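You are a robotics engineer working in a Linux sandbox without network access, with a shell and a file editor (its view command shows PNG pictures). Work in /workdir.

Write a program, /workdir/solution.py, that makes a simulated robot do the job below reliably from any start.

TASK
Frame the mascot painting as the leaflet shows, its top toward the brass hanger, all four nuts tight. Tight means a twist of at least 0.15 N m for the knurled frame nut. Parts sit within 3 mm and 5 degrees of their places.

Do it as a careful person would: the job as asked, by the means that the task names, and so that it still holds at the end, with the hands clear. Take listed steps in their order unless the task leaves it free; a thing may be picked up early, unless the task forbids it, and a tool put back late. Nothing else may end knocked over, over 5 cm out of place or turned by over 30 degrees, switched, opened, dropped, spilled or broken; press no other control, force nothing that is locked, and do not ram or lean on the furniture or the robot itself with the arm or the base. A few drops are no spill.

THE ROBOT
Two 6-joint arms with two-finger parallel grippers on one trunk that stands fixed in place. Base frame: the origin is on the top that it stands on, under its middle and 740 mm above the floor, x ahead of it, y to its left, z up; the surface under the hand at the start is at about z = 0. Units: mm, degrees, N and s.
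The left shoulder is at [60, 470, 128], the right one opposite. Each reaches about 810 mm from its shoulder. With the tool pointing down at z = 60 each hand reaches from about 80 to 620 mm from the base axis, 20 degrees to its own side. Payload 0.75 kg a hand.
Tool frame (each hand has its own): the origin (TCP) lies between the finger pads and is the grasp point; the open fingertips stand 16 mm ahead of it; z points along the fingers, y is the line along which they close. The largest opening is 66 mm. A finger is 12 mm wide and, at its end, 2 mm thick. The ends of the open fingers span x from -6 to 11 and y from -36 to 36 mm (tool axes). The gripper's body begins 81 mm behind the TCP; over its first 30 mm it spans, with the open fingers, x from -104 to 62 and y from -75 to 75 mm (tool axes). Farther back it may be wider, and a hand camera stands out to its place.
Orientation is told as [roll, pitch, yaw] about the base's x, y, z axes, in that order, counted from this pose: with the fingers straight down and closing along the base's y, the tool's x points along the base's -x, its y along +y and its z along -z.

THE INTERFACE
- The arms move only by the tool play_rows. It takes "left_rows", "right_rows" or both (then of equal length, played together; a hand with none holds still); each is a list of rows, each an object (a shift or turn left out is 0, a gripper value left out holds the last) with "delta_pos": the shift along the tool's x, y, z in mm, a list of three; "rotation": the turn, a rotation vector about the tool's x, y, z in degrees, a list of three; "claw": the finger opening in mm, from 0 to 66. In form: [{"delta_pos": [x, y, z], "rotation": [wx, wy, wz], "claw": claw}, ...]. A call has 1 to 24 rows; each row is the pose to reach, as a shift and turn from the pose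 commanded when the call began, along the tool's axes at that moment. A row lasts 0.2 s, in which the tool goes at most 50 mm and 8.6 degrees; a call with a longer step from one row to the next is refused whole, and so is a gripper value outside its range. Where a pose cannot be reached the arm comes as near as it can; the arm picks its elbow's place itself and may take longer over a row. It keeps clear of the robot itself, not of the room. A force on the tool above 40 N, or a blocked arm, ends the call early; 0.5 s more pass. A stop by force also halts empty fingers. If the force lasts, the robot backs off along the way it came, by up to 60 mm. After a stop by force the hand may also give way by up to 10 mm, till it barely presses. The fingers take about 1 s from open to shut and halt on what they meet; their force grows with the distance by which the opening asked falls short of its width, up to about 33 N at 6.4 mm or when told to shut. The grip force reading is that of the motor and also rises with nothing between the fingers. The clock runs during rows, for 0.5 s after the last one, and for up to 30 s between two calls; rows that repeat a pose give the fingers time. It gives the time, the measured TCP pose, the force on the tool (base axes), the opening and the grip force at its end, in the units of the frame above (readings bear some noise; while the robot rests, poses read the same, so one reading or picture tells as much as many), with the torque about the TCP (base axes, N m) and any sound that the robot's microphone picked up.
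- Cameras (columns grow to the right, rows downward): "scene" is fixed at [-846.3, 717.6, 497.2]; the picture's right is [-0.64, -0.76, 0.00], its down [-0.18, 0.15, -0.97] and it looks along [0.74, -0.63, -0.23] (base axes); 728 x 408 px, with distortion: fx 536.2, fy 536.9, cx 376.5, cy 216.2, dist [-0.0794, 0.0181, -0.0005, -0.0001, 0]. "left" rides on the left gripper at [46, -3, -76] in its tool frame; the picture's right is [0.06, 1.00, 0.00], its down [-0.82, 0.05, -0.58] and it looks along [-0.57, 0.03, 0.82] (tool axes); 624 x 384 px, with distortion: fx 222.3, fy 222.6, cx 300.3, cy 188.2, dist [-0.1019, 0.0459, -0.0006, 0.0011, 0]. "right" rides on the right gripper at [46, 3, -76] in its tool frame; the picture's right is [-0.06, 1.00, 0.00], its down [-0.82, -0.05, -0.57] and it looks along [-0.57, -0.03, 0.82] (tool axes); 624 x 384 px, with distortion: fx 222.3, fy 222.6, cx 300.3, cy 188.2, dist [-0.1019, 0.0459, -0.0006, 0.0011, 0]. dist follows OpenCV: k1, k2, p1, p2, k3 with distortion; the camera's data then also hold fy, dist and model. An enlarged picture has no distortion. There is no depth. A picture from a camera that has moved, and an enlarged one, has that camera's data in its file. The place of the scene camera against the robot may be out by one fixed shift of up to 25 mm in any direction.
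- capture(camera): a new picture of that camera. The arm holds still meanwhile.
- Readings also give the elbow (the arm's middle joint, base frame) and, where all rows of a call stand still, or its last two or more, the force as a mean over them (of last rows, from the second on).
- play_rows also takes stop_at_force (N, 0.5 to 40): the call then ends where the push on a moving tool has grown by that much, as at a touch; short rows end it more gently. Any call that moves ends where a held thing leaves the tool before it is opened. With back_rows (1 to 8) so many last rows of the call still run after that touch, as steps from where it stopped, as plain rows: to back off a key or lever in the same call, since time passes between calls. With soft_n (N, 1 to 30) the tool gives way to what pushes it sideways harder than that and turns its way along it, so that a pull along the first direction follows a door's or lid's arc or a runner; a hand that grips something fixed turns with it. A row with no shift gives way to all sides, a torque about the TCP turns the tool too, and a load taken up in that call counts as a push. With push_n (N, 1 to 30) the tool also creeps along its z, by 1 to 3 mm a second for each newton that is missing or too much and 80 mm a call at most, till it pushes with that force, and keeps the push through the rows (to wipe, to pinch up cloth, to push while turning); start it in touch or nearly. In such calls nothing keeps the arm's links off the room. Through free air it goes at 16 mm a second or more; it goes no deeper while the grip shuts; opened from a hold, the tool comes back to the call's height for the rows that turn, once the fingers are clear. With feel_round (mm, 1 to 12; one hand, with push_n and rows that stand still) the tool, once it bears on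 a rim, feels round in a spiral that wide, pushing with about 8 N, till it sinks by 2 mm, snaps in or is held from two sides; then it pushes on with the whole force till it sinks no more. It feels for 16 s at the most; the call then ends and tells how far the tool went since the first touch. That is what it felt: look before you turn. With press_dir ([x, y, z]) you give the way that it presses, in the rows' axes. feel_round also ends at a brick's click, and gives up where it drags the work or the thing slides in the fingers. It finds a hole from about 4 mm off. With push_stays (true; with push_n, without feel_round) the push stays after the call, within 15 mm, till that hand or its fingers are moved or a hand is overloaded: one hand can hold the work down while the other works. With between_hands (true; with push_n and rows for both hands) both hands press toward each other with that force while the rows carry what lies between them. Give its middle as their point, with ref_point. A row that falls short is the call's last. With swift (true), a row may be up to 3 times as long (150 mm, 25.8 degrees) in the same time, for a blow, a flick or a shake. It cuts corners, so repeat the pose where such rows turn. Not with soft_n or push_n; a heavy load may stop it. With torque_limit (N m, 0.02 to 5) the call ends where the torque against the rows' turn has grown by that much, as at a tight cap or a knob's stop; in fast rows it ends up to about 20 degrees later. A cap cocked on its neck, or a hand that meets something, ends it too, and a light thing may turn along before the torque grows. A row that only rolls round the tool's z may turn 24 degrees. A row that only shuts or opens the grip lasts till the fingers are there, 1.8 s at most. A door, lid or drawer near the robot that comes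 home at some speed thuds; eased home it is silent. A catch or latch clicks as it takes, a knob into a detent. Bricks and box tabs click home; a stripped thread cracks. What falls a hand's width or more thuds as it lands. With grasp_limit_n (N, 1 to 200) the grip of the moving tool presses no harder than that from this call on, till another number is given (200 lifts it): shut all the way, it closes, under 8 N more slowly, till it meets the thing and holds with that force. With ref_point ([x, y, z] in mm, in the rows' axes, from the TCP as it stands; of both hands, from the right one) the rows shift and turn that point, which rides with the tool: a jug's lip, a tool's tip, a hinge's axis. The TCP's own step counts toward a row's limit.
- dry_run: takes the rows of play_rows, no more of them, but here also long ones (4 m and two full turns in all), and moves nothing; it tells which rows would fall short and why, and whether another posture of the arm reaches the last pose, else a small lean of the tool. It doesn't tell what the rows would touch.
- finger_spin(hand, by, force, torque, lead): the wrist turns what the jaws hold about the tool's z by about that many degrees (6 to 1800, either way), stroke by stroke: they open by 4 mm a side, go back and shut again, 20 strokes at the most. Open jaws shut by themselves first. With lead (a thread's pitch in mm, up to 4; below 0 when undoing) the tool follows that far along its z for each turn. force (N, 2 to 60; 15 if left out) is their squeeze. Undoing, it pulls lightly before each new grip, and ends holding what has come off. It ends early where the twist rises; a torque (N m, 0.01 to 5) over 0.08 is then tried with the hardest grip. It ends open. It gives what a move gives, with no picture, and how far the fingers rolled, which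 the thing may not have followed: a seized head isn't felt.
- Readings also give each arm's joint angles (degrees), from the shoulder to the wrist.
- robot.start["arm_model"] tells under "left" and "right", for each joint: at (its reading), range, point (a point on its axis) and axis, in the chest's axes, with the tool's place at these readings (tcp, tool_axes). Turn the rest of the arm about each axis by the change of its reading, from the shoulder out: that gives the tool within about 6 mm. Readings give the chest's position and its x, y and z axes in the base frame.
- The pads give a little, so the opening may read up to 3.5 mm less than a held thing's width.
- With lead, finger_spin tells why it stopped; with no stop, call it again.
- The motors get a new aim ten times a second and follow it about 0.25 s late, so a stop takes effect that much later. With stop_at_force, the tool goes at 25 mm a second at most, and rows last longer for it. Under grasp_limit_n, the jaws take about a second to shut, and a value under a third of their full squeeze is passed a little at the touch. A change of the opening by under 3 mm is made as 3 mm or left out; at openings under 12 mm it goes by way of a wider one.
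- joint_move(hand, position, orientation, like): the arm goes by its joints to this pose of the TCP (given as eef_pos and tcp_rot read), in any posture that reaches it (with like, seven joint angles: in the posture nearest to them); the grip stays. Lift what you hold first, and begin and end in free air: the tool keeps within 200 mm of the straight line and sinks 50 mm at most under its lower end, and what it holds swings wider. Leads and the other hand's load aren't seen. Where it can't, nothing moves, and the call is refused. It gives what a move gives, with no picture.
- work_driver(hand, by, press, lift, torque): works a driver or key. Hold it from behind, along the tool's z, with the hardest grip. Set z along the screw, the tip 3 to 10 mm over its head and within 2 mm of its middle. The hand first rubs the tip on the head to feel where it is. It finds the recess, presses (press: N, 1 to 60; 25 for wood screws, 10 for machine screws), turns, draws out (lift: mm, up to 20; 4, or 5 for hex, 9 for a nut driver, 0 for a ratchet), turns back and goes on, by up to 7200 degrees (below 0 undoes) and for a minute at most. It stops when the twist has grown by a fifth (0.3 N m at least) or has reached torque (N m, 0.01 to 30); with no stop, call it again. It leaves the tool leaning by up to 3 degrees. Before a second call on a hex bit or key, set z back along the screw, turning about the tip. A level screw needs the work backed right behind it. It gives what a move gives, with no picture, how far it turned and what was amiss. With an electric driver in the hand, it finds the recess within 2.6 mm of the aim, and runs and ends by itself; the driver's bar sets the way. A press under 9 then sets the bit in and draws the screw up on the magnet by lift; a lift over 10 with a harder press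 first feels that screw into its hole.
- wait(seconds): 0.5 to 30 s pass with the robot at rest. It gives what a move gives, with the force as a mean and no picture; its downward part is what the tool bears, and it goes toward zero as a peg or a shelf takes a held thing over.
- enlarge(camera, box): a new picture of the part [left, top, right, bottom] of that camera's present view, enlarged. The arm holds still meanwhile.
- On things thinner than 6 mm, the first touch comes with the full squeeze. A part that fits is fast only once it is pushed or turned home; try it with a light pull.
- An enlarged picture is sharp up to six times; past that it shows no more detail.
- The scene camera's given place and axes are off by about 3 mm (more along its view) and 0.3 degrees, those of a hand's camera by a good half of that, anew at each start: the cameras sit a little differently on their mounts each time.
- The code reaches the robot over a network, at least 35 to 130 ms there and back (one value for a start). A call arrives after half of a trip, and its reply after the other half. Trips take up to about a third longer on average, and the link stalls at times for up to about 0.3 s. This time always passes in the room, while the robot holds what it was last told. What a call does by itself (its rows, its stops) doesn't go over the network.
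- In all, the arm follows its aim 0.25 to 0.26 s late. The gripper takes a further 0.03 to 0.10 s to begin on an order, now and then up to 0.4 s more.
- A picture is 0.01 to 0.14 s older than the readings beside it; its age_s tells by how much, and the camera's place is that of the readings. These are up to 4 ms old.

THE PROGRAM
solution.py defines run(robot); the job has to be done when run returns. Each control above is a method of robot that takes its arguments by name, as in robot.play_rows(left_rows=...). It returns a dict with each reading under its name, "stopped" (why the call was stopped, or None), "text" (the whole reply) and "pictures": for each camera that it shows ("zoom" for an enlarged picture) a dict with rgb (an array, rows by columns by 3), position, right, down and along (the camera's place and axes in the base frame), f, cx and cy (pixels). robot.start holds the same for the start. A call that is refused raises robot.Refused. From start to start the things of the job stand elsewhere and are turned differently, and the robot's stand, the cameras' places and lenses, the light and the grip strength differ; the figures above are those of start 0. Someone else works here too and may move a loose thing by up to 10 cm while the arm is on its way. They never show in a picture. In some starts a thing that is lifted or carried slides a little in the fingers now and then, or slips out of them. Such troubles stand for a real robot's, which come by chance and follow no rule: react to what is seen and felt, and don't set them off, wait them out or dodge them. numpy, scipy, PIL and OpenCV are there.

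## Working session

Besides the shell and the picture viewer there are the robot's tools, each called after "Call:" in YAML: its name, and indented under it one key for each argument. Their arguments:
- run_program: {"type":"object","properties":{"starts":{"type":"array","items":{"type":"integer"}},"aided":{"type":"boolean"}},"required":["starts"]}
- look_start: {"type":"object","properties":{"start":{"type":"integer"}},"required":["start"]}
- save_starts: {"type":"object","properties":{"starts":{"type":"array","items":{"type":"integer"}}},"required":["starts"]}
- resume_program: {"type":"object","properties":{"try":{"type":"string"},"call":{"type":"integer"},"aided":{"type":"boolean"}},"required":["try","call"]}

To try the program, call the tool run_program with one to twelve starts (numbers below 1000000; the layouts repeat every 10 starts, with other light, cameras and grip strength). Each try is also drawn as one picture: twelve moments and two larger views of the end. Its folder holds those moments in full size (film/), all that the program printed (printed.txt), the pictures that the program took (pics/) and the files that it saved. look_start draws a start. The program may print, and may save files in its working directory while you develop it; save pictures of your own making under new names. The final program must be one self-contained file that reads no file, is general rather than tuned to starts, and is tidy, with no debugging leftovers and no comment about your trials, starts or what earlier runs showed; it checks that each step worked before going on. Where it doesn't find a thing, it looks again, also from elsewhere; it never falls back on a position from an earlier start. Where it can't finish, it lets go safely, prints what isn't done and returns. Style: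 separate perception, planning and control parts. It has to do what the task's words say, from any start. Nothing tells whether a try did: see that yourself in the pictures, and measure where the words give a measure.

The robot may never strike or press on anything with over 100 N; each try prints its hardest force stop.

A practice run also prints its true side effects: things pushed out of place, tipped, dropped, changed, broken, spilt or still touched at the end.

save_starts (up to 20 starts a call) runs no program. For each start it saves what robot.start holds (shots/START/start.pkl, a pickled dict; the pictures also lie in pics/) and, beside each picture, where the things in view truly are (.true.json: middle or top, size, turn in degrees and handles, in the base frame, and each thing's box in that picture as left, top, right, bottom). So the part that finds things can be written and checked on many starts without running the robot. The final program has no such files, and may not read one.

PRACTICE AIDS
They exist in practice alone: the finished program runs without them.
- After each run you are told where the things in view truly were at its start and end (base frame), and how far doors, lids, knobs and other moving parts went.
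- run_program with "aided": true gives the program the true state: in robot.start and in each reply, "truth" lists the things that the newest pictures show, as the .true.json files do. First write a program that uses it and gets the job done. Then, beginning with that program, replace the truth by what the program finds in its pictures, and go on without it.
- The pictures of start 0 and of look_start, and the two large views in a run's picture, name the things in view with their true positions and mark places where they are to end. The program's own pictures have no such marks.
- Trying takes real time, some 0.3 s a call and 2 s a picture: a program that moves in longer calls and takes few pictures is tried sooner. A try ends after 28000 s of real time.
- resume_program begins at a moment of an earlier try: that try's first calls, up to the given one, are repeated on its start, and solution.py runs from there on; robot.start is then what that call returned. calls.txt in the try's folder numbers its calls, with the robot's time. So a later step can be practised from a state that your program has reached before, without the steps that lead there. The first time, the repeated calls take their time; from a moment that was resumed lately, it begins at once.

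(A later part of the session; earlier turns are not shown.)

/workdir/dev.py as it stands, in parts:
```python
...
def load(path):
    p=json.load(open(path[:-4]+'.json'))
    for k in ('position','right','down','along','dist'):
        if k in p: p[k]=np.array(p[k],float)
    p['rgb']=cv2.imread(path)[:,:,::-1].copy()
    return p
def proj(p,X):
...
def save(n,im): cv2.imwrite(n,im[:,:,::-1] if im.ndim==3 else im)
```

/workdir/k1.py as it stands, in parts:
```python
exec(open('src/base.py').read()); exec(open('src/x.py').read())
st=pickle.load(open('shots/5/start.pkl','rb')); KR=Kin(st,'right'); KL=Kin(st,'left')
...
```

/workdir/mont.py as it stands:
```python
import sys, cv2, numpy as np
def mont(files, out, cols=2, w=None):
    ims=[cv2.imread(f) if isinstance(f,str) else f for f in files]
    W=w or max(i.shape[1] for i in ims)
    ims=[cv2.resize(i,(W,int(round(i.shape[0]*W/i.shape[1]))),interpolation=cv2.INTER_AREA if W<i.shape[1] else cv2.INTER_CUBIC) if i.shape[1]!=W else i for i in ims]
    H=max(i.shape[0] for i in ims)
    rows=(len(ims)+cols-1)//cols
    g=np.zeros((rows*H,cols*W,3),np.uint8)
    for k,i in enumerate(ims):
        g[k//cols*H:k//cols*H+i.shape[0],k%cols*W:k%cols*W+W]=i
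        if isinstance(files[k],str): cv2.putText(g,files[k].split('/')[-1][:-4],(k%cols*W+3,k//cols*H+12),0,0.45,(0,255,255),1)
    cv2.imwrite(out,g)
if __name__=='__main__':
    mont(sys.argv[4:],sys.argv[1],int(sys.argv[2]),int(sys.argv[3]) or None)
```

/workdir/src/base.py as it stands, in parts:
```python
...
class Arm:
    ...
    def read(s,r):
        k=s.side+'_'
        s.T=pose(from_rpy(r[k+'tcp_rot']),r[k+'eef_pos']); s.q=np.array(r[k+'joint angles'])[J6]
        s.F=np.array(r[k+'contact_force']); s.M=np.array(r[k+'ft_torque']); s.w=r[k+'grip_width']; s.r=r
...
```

Call:
run_program:
  starts: [0,1,2,3,4,5,6,7,8,9]
  aided: true

```text
start 0: the program ran to its end; ended at 45 s after 39 calls; force stops 0; side effects: none; picture: runs/008_start0/film.png
truly, at the start (base frame, mm): mascot painting middle [204.0, 187.0, 86.0], turned -6.0 degrees; cream window mount middle [214.0, 283.0, 86.0], turned -6.0 degrees; clear acrylic pane middle [209.0, 235.0, 86.0], turned -6.0 degrees; red picture frame middle [196.0, -274.0, 6.0], turned -99.0 degrees; knurled frame nut middle [46.0, -143.0, 7.0], turned -96.0 degrees; knurled frame nut middle [39.0, -243.0, 7.0], turned -65.0 degrees; knurled frame nut middle [43.0, -319.0, 7.0], turned -82.0 degrees; knurled frame nut middle [-24.0, -274.0, 7.0], turned -81.0 degrees; leaflet middle [425.0, -130.0, 133.0], turned -85.0 degrees; slotted sheet stand middle [209.0, 233.0, 13.0], turned -96.0 degrees; frame back panel middle [174.0, -50.0, 61.0], turned -90.0 degrees
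truly, at the end (base frame, mm): mascot painting middle [204.0, 187.0, 86.0], turned -6.0 degrees; cream window mount middle [214.0, 283.0, 86.0], turned -6.0 degrees; clear acrylic pane middle [209.0, 235.0, 86.0], turned -6.0 degrees; red picture frame middle [196.0, -274.0, 6.0], turned -99.0 degrees; knurled frame nut middle [46.0, -143.0, 7.0], turned -96.0 degrees; knurled frame nut middle [39.0, -243.0, 7.0], turned -65.0 degrees; knurled frame nut middle [43.0, -319.0, 7.0], turned -82.0 degrees; knurled frame nut middle [-24.0, -274.0, 7.0], turned -81.0 degrees; slotted sheet stand middle [209.0, 233.0, 13.0], turned -96.0 degrees; leaflet middle [425.0, -130.0, 133.0], turned -85.0 degrees; frame back panel middle [174.0, -50.0, 61.0], turned -90.0 degrees

start 1: the program ran to its end; ended at 45 s after 39 calls; force stops 0; side effects: none; picture: runs/008_start1/film.png
truly, at the start (base frame, mm): mascot painting middle [158.0, 199.0, 86.0], turned 6.0 degrees; cream window mount middle [148.0, 294.0, 86.0], turned 6.0 degrees; clear acrylic pane middle [153.0, 246.0, 86.0], turned 6.0 degrees; red picture frame middle [226.0, -225.0, 6.0], turned -84.0 degrees; knurled frame nut middle [82.0, -130.0, 7.0], turned -73.0 degrees; knurled frame nut middle [-6.0, -217.0, 7.0], turned -60.0 degrees; knurled frame nut middle [17.0, -325.0, 7.0], turned -55.0 degrees; slotted sheet stand middle [153.0, 245.0, 13.0], turned -84.0 degrees
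truly, at the end (base frame, mm): mascot painting middle [158.0, 199.0, 86.0], turned 6.0 degrees; cream window mount middle [148.0, 294.0, 86.0], turned 6.0 degrees; clear acrylic pane middle [153.0, 246.0, 86.0], turned 6.0 degrees; red picture frame middle [226.0, -225.0, 6.0], turned -84.0 degrees; knurled frame nut middle [50.0, -55.0, 7.0], turned -91.0 degrees; knurled frame nut middle [82.0, -130.0, 7.0], turned -73.0 degrees; knurled frame nut middle [-6.0, -217.0, 7.0], turned -60.0 degrees; knurled frame nut middle [17.0, -325.0, 7.0], turned -55.0 degrees; slotted sheet stand middle [153.0, 245.0, 13.0], turned -84.0 degrees; frame back panel middle [174.0, 50.0, 61.0], turned -90.0 degrees; leaflet middle [466.0, -65.0, 133.0], turned -81.0 degrees

start 2: the program ran to its end; ended at 48 s after 39 calls; force stops 0; side effects: none; picture: runs/008_start2/film.png
truly, at the start (base frame, mm): mascot painting middle [177.0, 158.0, 86.0], turned 13.0 degrees; cream window mount middle [155.0, 252.0, 86.0], turned 13.0 degrees; clear acrylic pane middle [166.0, 205.0, 86.0], turned 13.0 degrees; red picture frame middle [195.0, -246.0, 6.0], turned -82.0 degrees; knurled frame nut middle [-4.0, -157.0, 7.0], turned -123.0 degrees; knurled frame nut middle [62.0, -271.0, 7.0], turned -107.0 degrees; knurled frame nut middle [-3.0, -218.0, 7.0], turned -82.0 degrees; knurled frame nut middle [74.0, -351.0, 7.0], turned -85.0 degrees; leaflet middle [468.0, -86.0, 133.0], turned -101.0 degrees; frame back panel middle [174.0, -50.0, 61.0], turned -90.0 degrees; slotted sheet stand middle [166.0, 203.0, 13.0], turned -77.0 degrees
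truly, at the end (base frame, mm): mascot painting middle [177.0, 158.0, 86.0], turned 13.0 degrees; cream window mount middle [155.0, 252.0, 86.0], turned 13.0 degrees; clear acrylic pane middle [166.0, 205.0, 86.0], turned 13.0 degrees; red picture frame middle [195.0, -246.0, 6.0], turned -82.0 degrees; knurled frame nut middle [-4.0, -157.0, 7.0], turned -123.0 degrees; knurled frame nut middle [62.0, -271.0, 7.0], turned -107.0 degrees; knurled frame nut middle [-3.0, -218.0, 7.0], turned -82.0 degrees; knurled frame nut middle [74.0, -351.0, 7.0], turned -85.0 degrees; slotted sheet stand middle [166.0, 203.0, 13.0], turned -77.0 degrees; frame back panel middle [174.0, -50.0, 61.0], turned -90.0 degrees; leaflet middle [468.0, -86.0, 133.0], turned -101.0 degrees

start 3: the program ran to its end; ended at 45 s after 39 calls; force stops 0; side effects: none; picture: runs/008_start3/film.png
truly, at the start (base frame, mm): mascot painting middle [212.0, 262.0, 86.0], turned 25.0 degrees; cream window mount middle [171.0, 349.0, 86.0], turned 25.0 degrees; clear acrylic pane middle [191.0, 306.0, 86.0], turned 25.0 degrees; red picture frame middle [189.0, -243.0, 6.0], turned -87.0 degrees; knurled frame nut middle [71.0, -100.0, 7.0], turned -61.0 degrees; knurled frame nut middle [40.0, -156.0, 7.0], turned -55.0 degrees; knurled frame nut middle [7.0, -242.0, 7.0], turned -106.0 degrees; knurled frame nut middle [63.0, -269.0, 7.0], turned -107.0 degrees; slotted sheet stand middle [192.0, 304.0, 13.0], turned -65.0 degrees; frame back panel middle [174.0, 50.0, 61.0], turned -90.0 degrees; leaflet middle [480.0, 4.0, 133.0], turned -83.0 degrees
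truly, at the end (base frame, mm): mascot painting middle [212.0, 262.0, 86.0], turned 25.0 degrees; cream window mount middle [171.0, 349.0, 86.0], turned 25.0 degrees; clear acrylic pane middle [191.0, 306.0, 86.0], turned 25.0 degrees; red picture frame middle [189.0, -243.0, 6.0], turned -87.0 degrees; knurled frame nut middle [71.0, -100.0, 7.0], turned -61.0 degrees; knurled frame nut middle [40.0, -156.0, 7.0], turned -55.0 degrees; knurled frame nut middle [7.0, -242.0, 7.0], turned -106.0 degrees; knurled frame nut middle [63.0, -269.0, 7.0], turned -107.0 degrees; slotted sheet stand middle [192.0, 304.0, 13.0], turned -65.0 degrees; frame back panel middle [174.0, 50.0, 61.0], turned -90.0 degrees; leaflet middle [480.0, 4.0, 133.0], turned -83.0 degrees

start 4: the program ran to its end; ended at 47 s after 39 calls; force stops 0; side effects: none; picture: runs/008_start4/film.png
truly, at the start (base frame, mm): mascot painting middle [177.0, 211.0, 86.0], turned -9.0 degrees; cream window mount middle [193.0, 306.0, 86.0], turned -9.0 degrees; clear acrylic pane middle [185.0, 258.0, 86.0], turned -9.0 degrees; red picture frame middle [215.0, -186.0, 6.0], turned -70.0 degrees; knurled frame nut middle [56.0, -112.0, 7.0], turned -102.0 degrees; knurled frame nut middle [76.0, -179.0, 7.0], turned -96.0 degrees; knurled frame nut middle [-2.0, -222.0, 7.0], turned -123.0 degrees; knurled frame nut middle [133.0, -340.0, 7.0], turned -87.0 degrees; leaflet middle [452.0, 186.0, 133.0], turned -76.0 degrees; frame back panel middle [174.0, 50.0, 61.0], turned -90.0 degrees; slotted sheet stand middle [185.0, 257.0, 13.0], turned -99.0 degrees
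truly, at the end (base frame, mm): mascot painting middle [177.0, 211.0, 86.0], turned -9.0 degrees; cream window mount middle [193.0, 306.0, 86.0], turned -9.0 degrees; clear acrylic pane middle [185.0, 258.0, 86.0], turned -9.0 degrees; red picture frame middle [215.0, -186.0, 6.0], turned -70.0 degrees; knurled frame nut middle [56.0, -112.0, 7.0], turned -102.0 degrees; knurled frame nut middle [76.0, -179.0, 7.0], turned -96.0 degrees; knurled frame nut middle [-2.0, -222.0, 7.0], turned -123.0 degrees; knurled frame nut middle [133.0, -340.0, 7.0], turned -87.0 degrees; slotted sheet stand middle [185.0, 257.0, 13.0], turned -99.0 degrees; leaflet middle [452.0, 186.0, 133.0], turned -76.0 degrees; frame back panel middle [174.0, 50.0, 61.0], turned -90.0 degrees

start 5: the program ran to its end; ended at 44 s after 39 calls; force stops 0; side effects: none; picture: runs/008_start5/film.png
truly, at the start (base frame, mm): mascot painting middle [230.0, 214.0, 86.0], turned 17.0 degrees; cream window mount middle [202.0, 306.0, 86.0], turned 17.0 degrees; clear acrylic pane middle [216.0, 260.0, 86.0], turned 17.0 degrees; red picture frame middle [214.0, -181.0, 6.0], turned -77.0 degrees; knurled frame nut middle [74.0, -52.0, 7.0], turned -125.0 degrees; knurled frame nut middle [-31.0, -121.0, 7.0], turned -102.0 degrees; knurled frame nut middle [19.0, -174.0, 7.0], turned -125.0 degrees; knurled frame nut middle [45.0, -287.0, 7.0], turned -55.0 degrees; slotted sheet stand middle [217.0, 258.0, 13.0], turned -73.0 degrees; leaflet middle [475.0, 42.0, 133.0], turned -96.0 degrees; frame back panel middle [174.0, 50.0, 61.0], turned -90.0 degrees
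truly, at the end (base frame, mm): mascot painting middle [230.0, 214.0, 86.0], turned 17.0 degrees; cream window mount middle [202.0, 306.0, 86.0], turned 17.0 degrees; clear acrylic pane middle [216.0, 260.0, 86.0], turned 17.0 degrees; red picture frame middle [214.0, -181.0, 6.0], turned -77.0 degrees; knurled frame nut middle [74.0, -52.0, 7.0], turned -125.0 degrees; knurled frame nut middle [-31.0, -121.0, 7.0], turned -102.0 degrees; knurled frame nut middle [19.0, -174.0, 7.0], turned -125.0 degrees; knurled frame nut middle [45.0, -287.0, 7.0], turned -55.0 degrees; slotted sheet stand middle [217.0, 258.0, 13.0], turned -73.0 degrees; frame back panel middle [174.0, 50.0, 61.0], turned -90.0 degrees; leaflet middle [475.0, 42.0, 133.0], turned -96.0 degrees

start 6: the program ran to its end; ended at 44 s after 39 calls; force stops 0; side effects: none; picture: runs/008_start6/film.png
truly, at the start (base frame, mm): mascot painting middle [107.0, 195.0, 86.0], turned -30.0 degrees; cream window mount middle [155.0, 278.0, 86.0], turned -30.0 degrees; clear acrylic pane middle [131.0, 236.0, 86.0], turned -30.0 degrees; red picture frame middle [270.0, -335.0, 6.0], turned -97.0 degrees; knurled frame nut middle [67.0, -172.0, 7.0], turned -116.0 degrees; knurled frame nut middle [130.0, -314.0, 7.0], turned -96.0 degrees; knurled frame nut middle [137.0, -374.0, 7.0], turned -61.0 degrees; leaflet middle [403.0, 65.0, 133.0], turned -86.0 degrees; frame back panel middle [174.0, -50.0, 61.0], turned -90.0 degrees; slotted sheet stand middle [130.0, 235.0, 13.0], turned -120.0 degrees
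truly, at the end (base frame, mm): mascot painting middle [107.0, 195.0, 86.0], turned -30.0 degrees; cream window mount middle [155.0, 278.0, 86.0], turned -30.0 degrees; clear acrylic pane middle [131.0, 236.0, 86.0], turned -30.0 degrees; red picture frame middle [270.0, -335.0, 6.0], turned -97.0 degrees; knurled frame nut middle [169.0, -161.0, 7.0], turned -65.0 degrees; knurled frame nut middle [67.0, -172.0, 7.0], turned -116.0 degrees; knurled frame nut middle [130.0, -314.0, 7.0], turned -96.0 degrees; knurled frame nut middle [137.0, -374.0, 7.0], turned -61.0 degrees; slotted sheet stand middle [130.0, 235.0, 13.0], turned -120.0 degrees; frame back panel middle [174.0, -50.0, 61.0], turned -90.0 degrees; leaflet middle [403.0, 65.0, 133.0], turned -86.0 degrees

start 7: the program ran to its end; ended at 45 s after 39 calls; force stops 0; side effects: none; picture: runs/008_start7/film.png
truly, at the start (base frame, mm): mascot painting middle [160.0, 207.0, 86.0], turned 31.0 degrees; cream window mount middle [111.0, 290.0, 86.0], turned 31.0 degrees; clear acrylic pane middle [136.0, 248.0, 86.0], turned 31.0 degrees; red picture frame middle [206.0, -265.0, 6.0], turned -93.0 degrees; knurled frame nut middle [34.0, -114.0, 7.0], turned -63.0 degrees; knurled frame nut middle [80.0, -226.0, 7.0], turned -93.0 degrees; knurled frame nut middle [87.0, -295.0, 7.0], turned -60.0 degrees; knurled frame nut middle [-8.0, -341.0, 7.0], turned -111.0 degrees; leaflet middle [435.0, -65.0, 133.0], turned -84.0 degrees; frame back panel middle [174.0, -50.0, 61.0], turned -90.0 degrees; slotted sheet stand middle [136.0, 247.0, 13.0], turned -59.0 degrees
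truly, at the end (base frame, mm): mascot painting middle [160.0, 207.0, 86.0], turned 31.0 degrees; cream window mount middle [111.0, 290.0, 86.0], turned 31.0 degrees; clear acrylic pane middle [136.0, 248.0, 86.0], turned 31.0 degrees; red picture frame middle [206.0, -265.0, 6.0], turned -93.0 degrees; knurled frame nut middle [34.0, -114.0, 7.0], turned -63.0 degrees; knurled frame nut middle [80.0, -226.0, 7.0], turned -93.0 degrees; knurled frame nut middle [87.0, -295.0, 7.0], turned -60.0 degrees; knurled frame nut middle [-8.0, -341.0, 7.0], turned -111.0 degrees; slotted sheet stand middle [136.0, 247.0, 13.0], turned -59.0 degrees; frame back panel middle [174.0, -50.0, 61.0], turned -90.0 degrees; leaflet middle [435.0, -65.0, 133.0], turned -84.0 degrees

start 8: the program ran to its end; ended at 48 s after 39 calls; force stops 0; side effects: none; picture: runs/008_start8/film.png
truly, at the start (base frame, mm): mascot painting middle [129.0, 222.0, 86.0], turned 5.0 degrees; cream window mount middle [121.0, 318.0, 86.0], turned 5.0 degrees; clear acrylic pane middle [125.0, 270.0, 86.0], turned 5.0 degrees; red picture frame middle [205.0, -176.0, 6.0], turned -87.0 degrees; knurled frame nut middle [76.0, -33.0, 7.0], turned -95.0 degrees; knurled frame nut middle [28.0, -83.0, 7.0], turned -82.0 degrees; knurled frame nut middle [13.0, -257.0, 7.0], turned -64.0 degrees; knurled frame nut middle [-7.0, -307.0, 7.0], turned -80.0 degrees; slotted sheet stand middle [125.0, 268.0, 13.0], turned -85.0 degrees; frame back panel middle [174.0, 50.0, 61.0], turned -90.0 degrees; leaflet middle [473.0, -22.0, 133.0], turned -108.0 degrees
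truly, at the end (base frame, mm): mascot painting middle [129.0, 222.0, 86.0], turned 5.0 degrees; cream window mount middle [121.0, 318.0, 86.0], turned 5.0 degrees; clear acrylic pane middle [125.0, 270.0, 86.0], turned 5.0 degrees; red picture frame middle [205.0, -176.0, 6.0], turned -87.0 degrees; knurled frame nut middle [76.0, -33.0, 7.0], turned -95.0 degrees; knurled frame nut middle [28.0, -83.0, 7.0], turned -82.0 degrees; knurled frame nut middle [13.0, -257.0, 7.0], turned -64.0 degrees; knurled frame nut middle [-7.0, -307.0, 7.0], turned -80.0 degrees; slotted sheet stand middle [125.0, 268.0, 13.0], turned -85.0 degrees; frame back panel middle [174.0, 50.0, 61.0], turned -90.0 degrees; leaflet middle [473.0, -22.0, 133.0], turned -108.0 degrees

start 9: the program ran to its end; ended at 46 s after 39 calls; force stops 0; side effects: none; picture: runs/008_start9/film.png
truly, at the start (base frame, mm): mascot painting middle [189.0, 135.0, 86.0], turned -19.0 degrees; cream window mount middle [221.0, 226.0, 86.0], turned -19.0 degrees; clear acrylic pane middle [205.0, 180.0, 86.0], turned -19.0 degrees; red picture frame middle [193.0, -262.0, 6.0], turned -73.0 degrees; knurled frame nut middle [21.0, -136.0, 7.0], turned -84.0 degrees; knurled frame nut middle [-20.0, -219.0, 7.0], turned -76.0 degrees; knurled frame nut middle [-6.0, -345.0, 7.0], turned -96.0 degrees; knurled frame nut middle [45.0, -305.0, 7.0], turned -74.0 degrees; frame back panel middle [174.0, -50.0, 61.0], turned -90.0 degrees; leaflet middle [494.0, -48.0, 133.0], turned -92.0 degrees; slotted sheet stand middle [204.0, 179.0, 13.0], turned -109.0 degrees
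truly, at the end (base frame, mm): mascot painting middle [189.0, 135.0, 86.0], turned -19.0 degrees; cream window mount middle [221.0, 226.0, 86.0], turned -19.0 degrees; clear acrylic pane middle [205.0, 180.0, 86.0], turned -19.0 degrees; red picture frame middle [193.0, -262.0, 6.0], turned -73.0 degrees; knurled frame nut middle [21.0, -136.0, 7.0], turned -84.0 degrees; knurled frame nut middle [-20.0, -219.0, 7.0], turned -76.0 degrees; knurled frame nut middle [-6.0, -345.0, 7.0], turned -96.0 degrees; knurled frame nut middle [45.0, -305.0, 7.0], turned -74.0 degrees; slotted sheet stand middle [204.0, 179.0, 13.0], turned -109.0 degrees; frame back panel middle [174.0, -50.0, 61.0], turned -90.0 degrees; leaflet middle [494.0, -48.0, 133.0], turned -92.0 degrees
```

```bash
cd /workdir; grep STOP runs/0{08,09,1?}*/printed.txt | head; python3 mont.py pics/m.png 4 400 $(ls runs/016_start8/pics/*.png | tail -n 18)
```

```text
grep: runs/009*/printed.txt: No such file or directory
grep: runs/01?*/printed.txt: No such file or directory
ls: cannot access 'runs/016_start8/pics/*.png': No such file or directory
Traceback (most recent call last):
  File "/workdir/mont.py", line 14, in <module>
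    mont(sys.argv[4:],sys.argv[1],int(sys.argv[2]),int(sys.argv[3]) or None)
    ~~~~^^^^^^^^^^^^^^^^^^^^^^^^^^^^^^^^^^^^^^^^^^^^^^^^^^^^^^^^^^^^^^^^^^^^
  File "/workdir/mont.py", line 6, in mont
    H=max(i.shape[0] for i in ims)
ValueError: max() iterable argument is empty
```

View /workdir/pics/m.png

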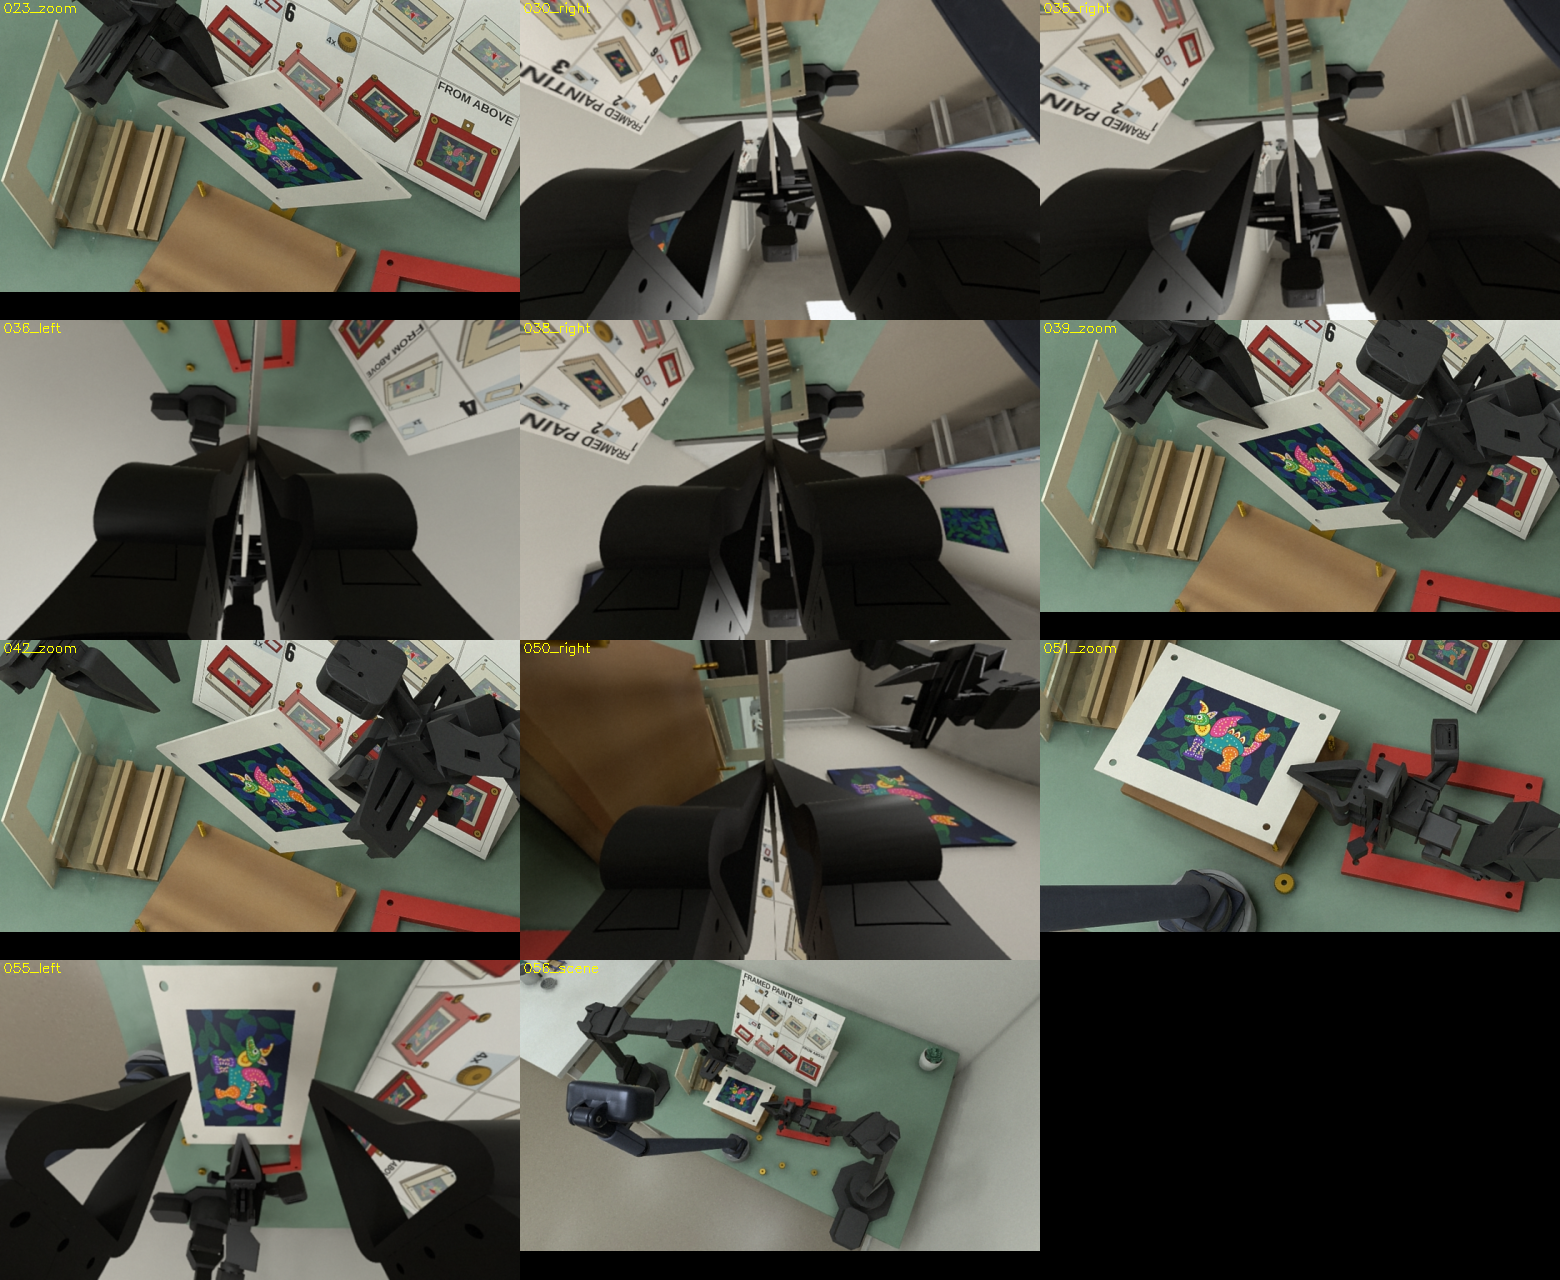

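```bash
cd /workdir; python3 mont.py pics/m.png 4 400 $(ls runs/008_start8/pics/*.png | tail -n 18)
```

```text
(no output)
```

View /workdir/pics/m.png

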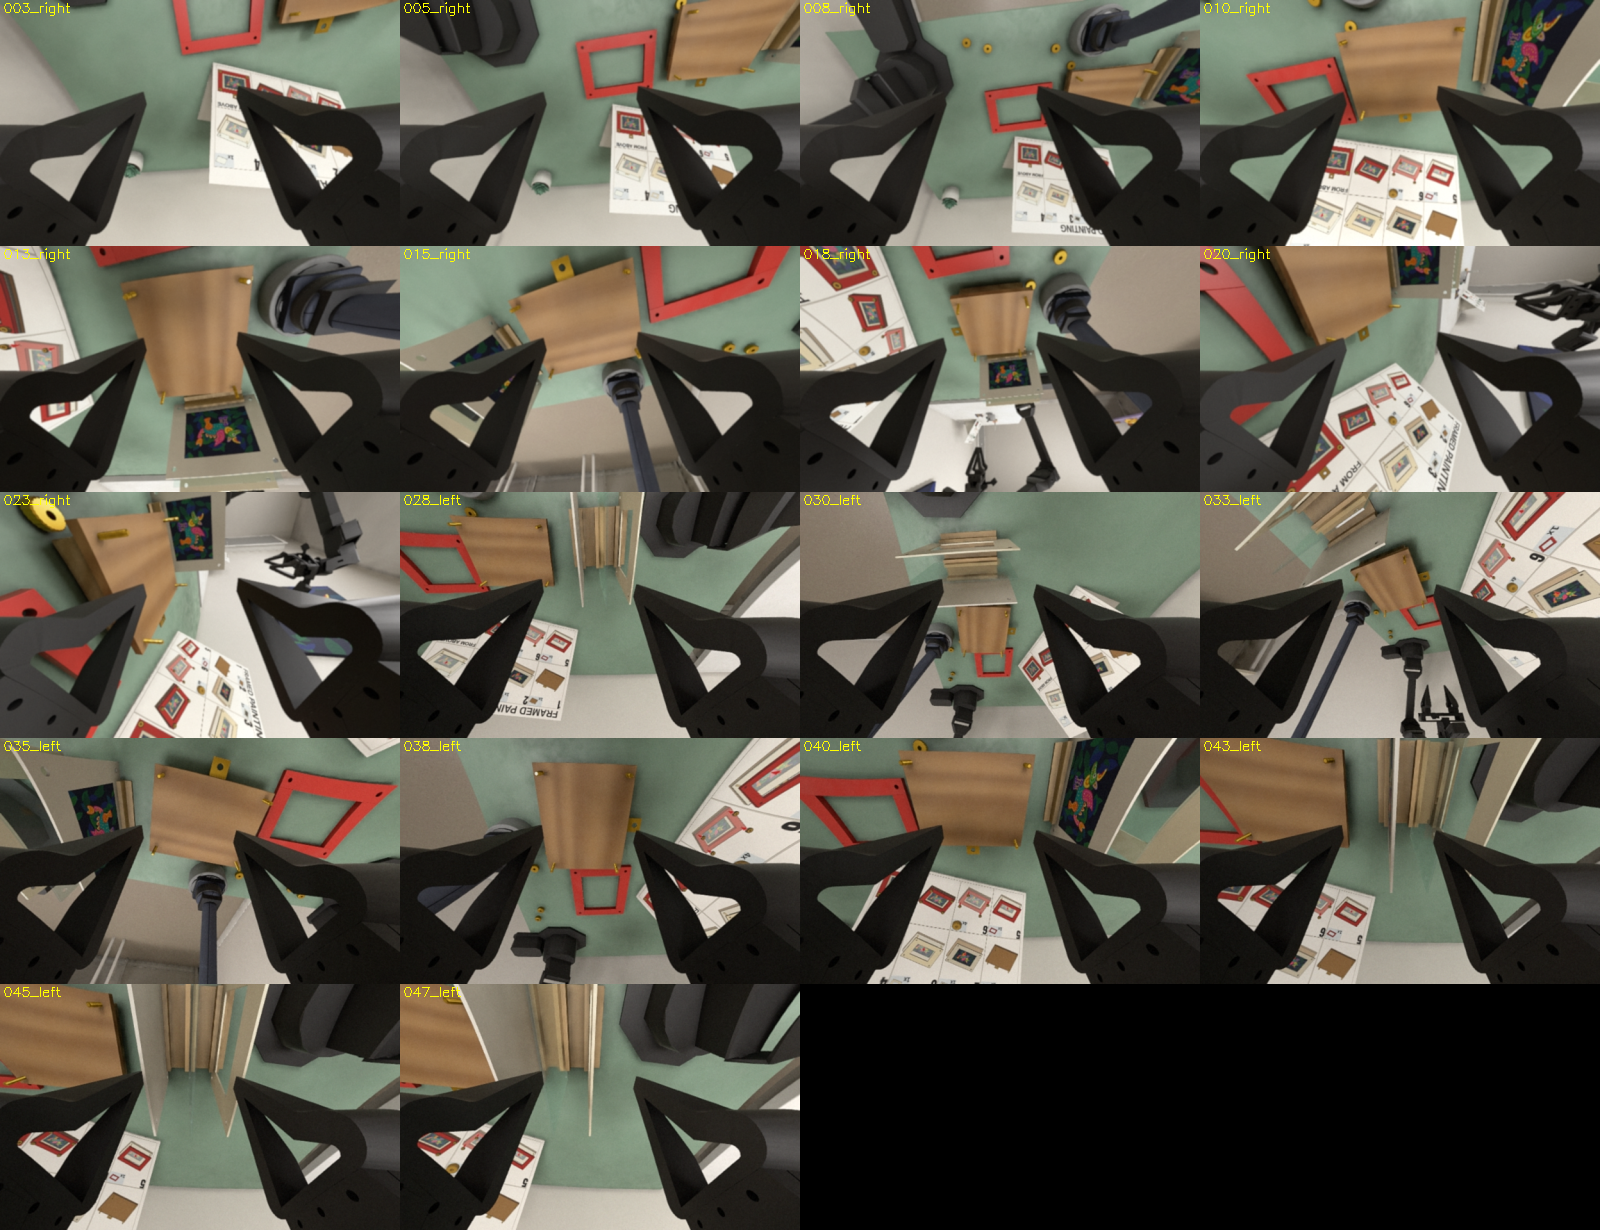

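```bash
cd /workdir; cat > c1.py <<'EOF'
exec(open('src/base.py').read())
from dev import *
H=np.zeros((2,500,700,3)); N=np.zeros((2,500,700)); fm={'left':[],'right':[]}
for s in range(10):
    st,log,truth=pickle.load(open(f'runs/008_start{s}/log.pkl','rb'))
    out=[]
    for e in log:
        if e[0]!='cap': continue
        rgb=cv2.GaussianBlur(e[4]['rgb'].astype(np.float32),(0,0),.8); l=np.log(rgb+4)
        a=l[...,0]-l[...,1]; b=l[...,2]-l[...,1]
        g=(a<-.07)&(b<-.03)&(rgb[...,1]>60)&(a>-.45)
        out.append([np.median(a[g]),np.median(b[g]),np.median(rgb[...,1][g])])
        A=a-out[-1][0]; B=b-out[-1][1]; ok=rgb.max(2)>60
        x=np.clip((A[ok]+.3)*300,0,699).astype(int); y=np.clip((.5-B[ok])*200,0,499).astype(int)
        np.add.at(H[0],(y,x),rgb[ok]); np.add.at(N[0],(y,x),1)
        fm[e[1]].append(rgb.max(2)<75)
    out=np.array(out); print(s,'R',out[:9].mean(0),out[:9].std(0),'L',out[9:].mean(0),out[9:].std(0),st['pictures']['left']['dist'][:2],st['pictures']['left']['cx'])
im=(H[0]/np.maximum(N[0],1)[...,None]); im=im*(np.clip(np.log(N[0]+1)/5,0,1)[...,None])*1.3
im=np.clip(im,0,255).astype(np.uint8)
for a in np.arange(-.2,2,.2): cv2.putText(im,'%.1f'%a,(int((a+.3)*300)-8,495),0,.35,(255,255,255)); im[::4,int((a+.3)*300)]=120
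for b in np.arange(-1.8,.5,.2): cv2.putText(im,'%.1f'%b,(0,int((.5-b)*200)),0,.35,(255,255,255)); im[int((.5-b)*200),::4]=120
m=np.zeros((500,624,3),np.uint8); m[:384,:,0]=np.mean(fm['left'],0)*255; m[:384,:,1]=np.mean(fm['right'],0)*255
save('pics/m.png',np.hstack([im,m]))
EOF
python3 c1.py
```

```text
0 R [ -0.11  -0.16 132.03] [0.01 0.01 9.59] L [ -0.13  -0.18 132.01] [0.01 0.01 7.32] [-0.1   0.05] 300.3
1 R [ -0.14  -0.17 129.3 ] [0.01 0.01 4.27] L [ -0.14  -0.17 130.87] [0.   0.   9.46] [-0.1   0.05] 300.3
2 R [ -0.09  -0.24 128.73] [ 0.04  0.01 11.71] L [ -0.13  -0.16 134.87] [ 0.    0.   10.06] [-0.1   0.05] 300.3
3 R [ -0.13  -0.19 122.53] [0.01 0.01 8.31] L [ -0.14  -0.15 132.69] [0.   0.   6.64] [-0.1   0.05] 300.3
4 R [ -0.15  -0.12 152.43] [0.   0.   6.96] L [ -0.15  -0.14 131.46] [0.   0.   6.34] [-0.1   0.05] 300.3
5 R [ -0.14  -0.15 124.36] [0.01 0.01 6.96] L [ -0.17  -0.15 131.51] [0.   0.01 3.09] [-0.1   0.05] 300.3
6 R [ -0.15  -0.12 149.12] [0.01 0.01 9.39] L [ -0.13  -0.16 125.42] [0.01 0.   7.21] [-0.1   0.05] 300.3
7 R [ -0.1   -0.17 134.5 ] [ 0.01  0.01 11.27] L [ -0.08  -0.2  136.19] [ 0.    0.01 14.53] [-0.1   0.05] 300.3
8 R [ -0.13  -0.15 139.84] [0.01 0.   7.71] L [ -0.13  -0.16 129.77] [0.   0.   7.69] [-0.1   0.05] 300.3
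9 R [ -0.12  -0.16 130.38] [ 0.01  0.01 10.55] L [ -0.1   -0.18 138.4 ] [0.   0.   6.89] [-0.1   0.05] 300.3
```

View /workdir/pics/m.png

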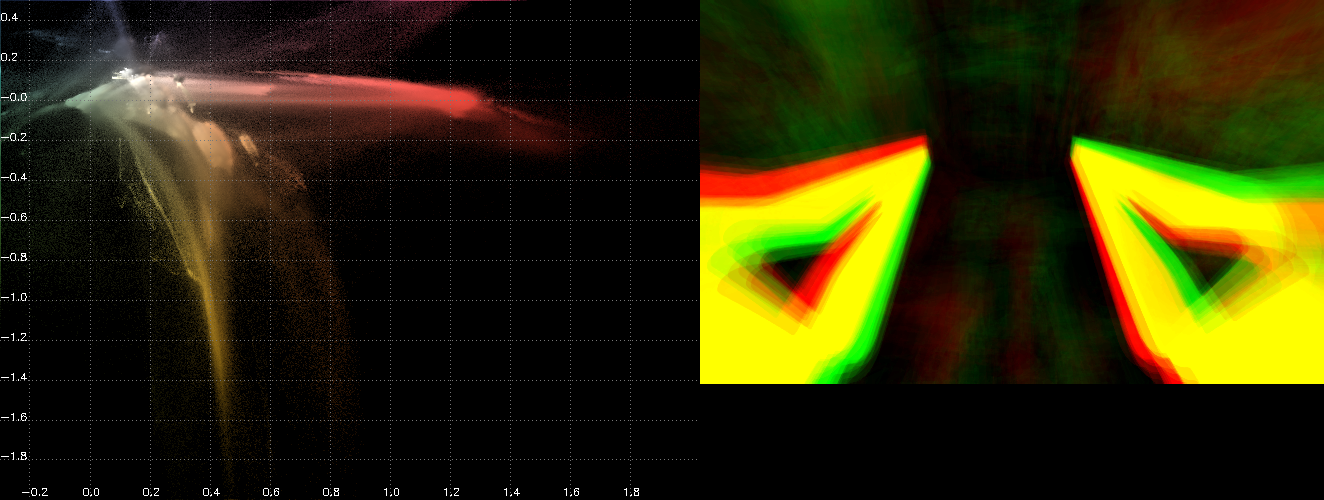

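```bash
cd /workdir; cat > src/a_geometry.py <<'EOF'
"""Frames the mascot painting: painting, mount, pane and frame go over the four studs of the back
panel in the leaflet's order, and the four knurled nuts are screwed down on them.

Units are mm, degrees, N and s. A pose is a 4 x 4 matrix in the base frame.
"""
import cv2
import numpy as np
from scipy.ndimage import gaussian_filter1d
from scipy.optimize import least_squares
from scipy.spatial.transform import Rotation

# ======================================================================================
# Geometry
# ======================================================================================

X_AXIS, Y_AXIS, UP = np.eye(3)
TOOL_DOWN = np.diag([-1.0, 1.0, -1.0])


class Failure(Exception):
    """A step of the job can't be done."""


def unit(v):
    v = np.asarray(v, float)
    return v / np.maximum(np.linalg.norm(v, axis=-1, keepdims=True), 1e-12)


def turn(vector):
    """Rotation matrix of a rotation vector."""
    return cv2.Rodrigues(np.radians(np.asarray(vector, float)))[0]


def turn_of(matrix):
    """Rotation vector of a rotation matrix or a pose."""
    return Rotation.from_matrix(matrix[:3, :3]).as_rotvec(degrees=True)


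def pose(place=(0, 0, 0), rotation=None):
    result = np.eye(4)
    result[:3, 3] = place
    if rotation is not None:
        result[:3, :3] = rotation
    return result


def flat_pose(place, yaw):
    return pose(place, turn([0, 0, yaw]))


def yaw_of(frame):
    return np.degrees(np.arctan2(frame[1, 0], frame[0, 0]))


def angle_between(a, b):
    return np.degrees(np.arccos(np.clip(unit(a) @ unit(b), -1, 1)))


def inverse(frame):
    return pose(-frame[:3, :3].T @ frame[:3, 3], frame[:3, :3].T)


def carry(frame, points):
    """Points given in a frame, in the frame's parent."""
    return np.asarray(points, float) @ frame[:3, :3].T + frame[:3, 3]


def shifted(frame, shift):
    """The pose moved along the base's axes."""
    return pose(frame[:3, 3] + shift, frame[:3, :3])


def step(six):
    """Pose made of a shift and a rotation vector."""
    return pose(six[:3], turn(six[3:]))


def step_between(first, second):
    """Shift and rotation vector from one pose to another, in the axes of the first."""
    change = inverse(first) @ second
    return np.r_[change[:3, 3], turn_of(change)]


def tool_pose(place, pointing, side):
    """Tool at a place, its z along `pointing` and its x (the camera's side) toward `side`."""
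    z = unit(pointing)
    y = unit(np.cross(z, side))
    return pose(place, np.stack([np.cross(y, z), y, z], 1))


def down_pose(place, yaw=0.0, pitch=0.0):
    return pose(place, turn([0, 0, yaw]) @ turn([0, pitch, 0]) @ TOOL_DOWN)


def rectangle(half, z=0.0):
    return np.array([[-half[0], -half[1], z], [half[0], -half[1], z],
                     [half[0], half[1], z], [-half[0], half[1], z]], float)


EOF
cat > src/b_kinematics.py <<'EOF'
# ======================================================================================
# Arm model
# ======================================================================================

JOINTS = [0, 1, 3, 4, 5, 6]
# Spread of what calibration finds: joint offsets, give of joints 2 to 5 under weight
# (degrees per N m) and the camera's shift and turn on its mount.
ERROR_SPREAD = np.r_[1.5, 1.5, 1.5, 3, 3, 2, 0.2, 0.3, 0.5, 0.5, 1.2, 1.2, 1.5, 0.25, 0.25, 0.25]


class ArmModel:
    """Kinematics of one arm: as its motors read it, and as calibration says that it truly is."""

    def __init__(self, start, side):
        model = start["arm_model"][side]
        chest = pose(start["chest position"], Rotation.from_matrix(np.transpose(start["chest axes"])).as_matrix())
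        axes = Rotation.from_matrix(np.transpose(model["tool_axes"])).as_matrix()
        self.rest = np.array(model["at"])[JOINTS]
        self.limits = np.array(model["range"])[JOINTS]
        self.points = carry(chest, np.array(model["point"])[JOINTS])
        self.axes = unit(np.array(model["axis"])[JOINTS]) @ chest[:3, :3].T
        self.tool = chest @ pose(model["tcp"], axes)
        self.read_mount = inverse(self.tool) @ camera_pose(start["pictures"][side])
        self.errors = np.zeros(len(ERROR_SPREAD))

    def chain(self, joints):
        """The tool's pose, and a point on each joint's axis with the axis' direction."""
        frame, points, axes = np.eye(4), np.empty((6, 3)), np.empty((6, 3))
        for i in range(6):
            points[i] = frame[:3, :3] @ self.points[i] + frame[:3, 3]
            axes[i] = frame[:3, :3] @ self.axes[i]
            rotation = turn(self.axes[i] * (joints[i] - self.rest[i]))
            frame = frame @ pose(self.points[i] - rotation @ self.points[i], rotation)
        return frame @ self.tool, points, axes

    def read_pose(self, joints):
        return self.chain(joints)[0]

    def solve(self, goal, near):
        """Joint angles near the given ones that put the tool at the goal, or None."""
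        joints = np.array(near, float)
        for _ in range(50):
            tool, points, axes = self.chain(joints)
            miss = np.r_[goal[:3, 3] - tool[:3, 3], 3 * turn_of(goal[:3, :3] @ tool[:3, :3].T)]
            if np.abs(miss).max() < 2e-3:
                return joints
            slope = np.vstack([np.radians(np.cross(axes, tool[:3, 3] - points)).T, 3 * axes.T])
            change = np.linalg.solve(slope.T @ slope + 1e-3 * np.eye(6), slope.T @ miss)
            joints += change * min(1.0, 15 / np.abs(change).max())
        return None

    def weight_torques(self, joints):
        """Rough torque of the arm's own weight on joints 2 to 5."""
        tool, points, axes = self.chain(joints)
        weights = [(points[2], 7.0, 2), (points[3], 6.0, 3), (carry(tool, [0, 0, -110]), 8.0, 5)]
        return np.array([sum(axes[j] @ np.cross(at - points[j], -force * UP)
                             for at, force, beyond in weights if j < beyond) for j in range(1, 5)]) / 1000

    def joint_errors(self, joints, errors=None, torques=None):
        errors = self.errors if errors is None else errors
        torques = self.weight_torques(joints) if torques is None else torques
        return errors[:6] + np.r_[0, errors[6:10] * torques, 0]

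    def true_pose(self, joints, errors=None, torques=None):
        return self.read_pose(joints + self.joint_errors(joints, errors, torques))

    def mount(self, errors=None):
        """The camera's pose in the tool's frame."""
        return self.read_mount @ step((self.errors if errors is None else errors)[10:])

    def joints_for(self, goal, near):
        """The readings at which the tool is truly at the goal, or None if it can't be."""
        true = self.solve(goal, near)
        if true is None:
            return None
        joints = true - self.joint_errors(true - self.errors[:6])
        inside = (joints > self.limits[:, 0] + 1) & (joints < self.limits[:, 1] - 1)
        return joints if inside.all() else None


def camera_pose(picture):
    axes = np.stack([picture["right"], picture["down"], picture["along"]], 1)
    return pose(picture["position"], Rotation.from_matrix(axes).as_matrix())


EOF
cat > t1.py <<'EOF'
exec(open('src/a_geometry.py').read()); exec(open('src/b_kinematics.py').read())
from dev import *
np.set_printoptions(suppress=True,linewidth=200,precision=2)
# finger outline in the tool frame, stand ortho view
st,log,truth=pickle.load(open('runs/008_start8/log.pkl','rb'))
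caps=[e for e in log if e[0]=='cap']
ims=[]
for e in (caps[-2],):
    p=dict(e[4]); M=ArmModel(st,e[1]).read_mount; p['right'],p['down'],p['along'],p['position']=M[:3].T
    im=cv2.resize(p['rgb'],None,fx=2,fy=2,interpolation=cv2.INTER_CUBIC)
    for sg in (1,-1):
      for part in ([(-7,0,17),(7,0,17),(7,3,17),(-7,3,17),(13,0,-30),(13,22,-30),(-22,0,-62),(-22,20,-62)],[(15,10,-32),(15,45,-32),(22,10,-45),(22,45,-45),(25,5,-70),(25,45,-70),(-22,0,-62),(-22,45,-75),(-22,5,-75)]):
        P=np.array(part,float); P[:,1]=sg*(P[:,1]+33); pp=dict(p); del pp['dist']
        h=cv2.convexHull(proj(pp,P).astype(np.float32),returnPoints=False)[:,0]
        for i,j in zip(h,np.roll(h,1)):
            t=np.linspace(0,1,30)[:,None]; uv=proj(p,P[i]*(1-t)+P[j]*t)
            cv2.polylines(im,[np.clip(uv*2,-3000,3000).astype(np.int32)],False,(255,0,0))
    ims.append(im)
save('pics/m.png',np.vstack(ims))
EOF
python3 t1.py
```

```text
(no output)
```

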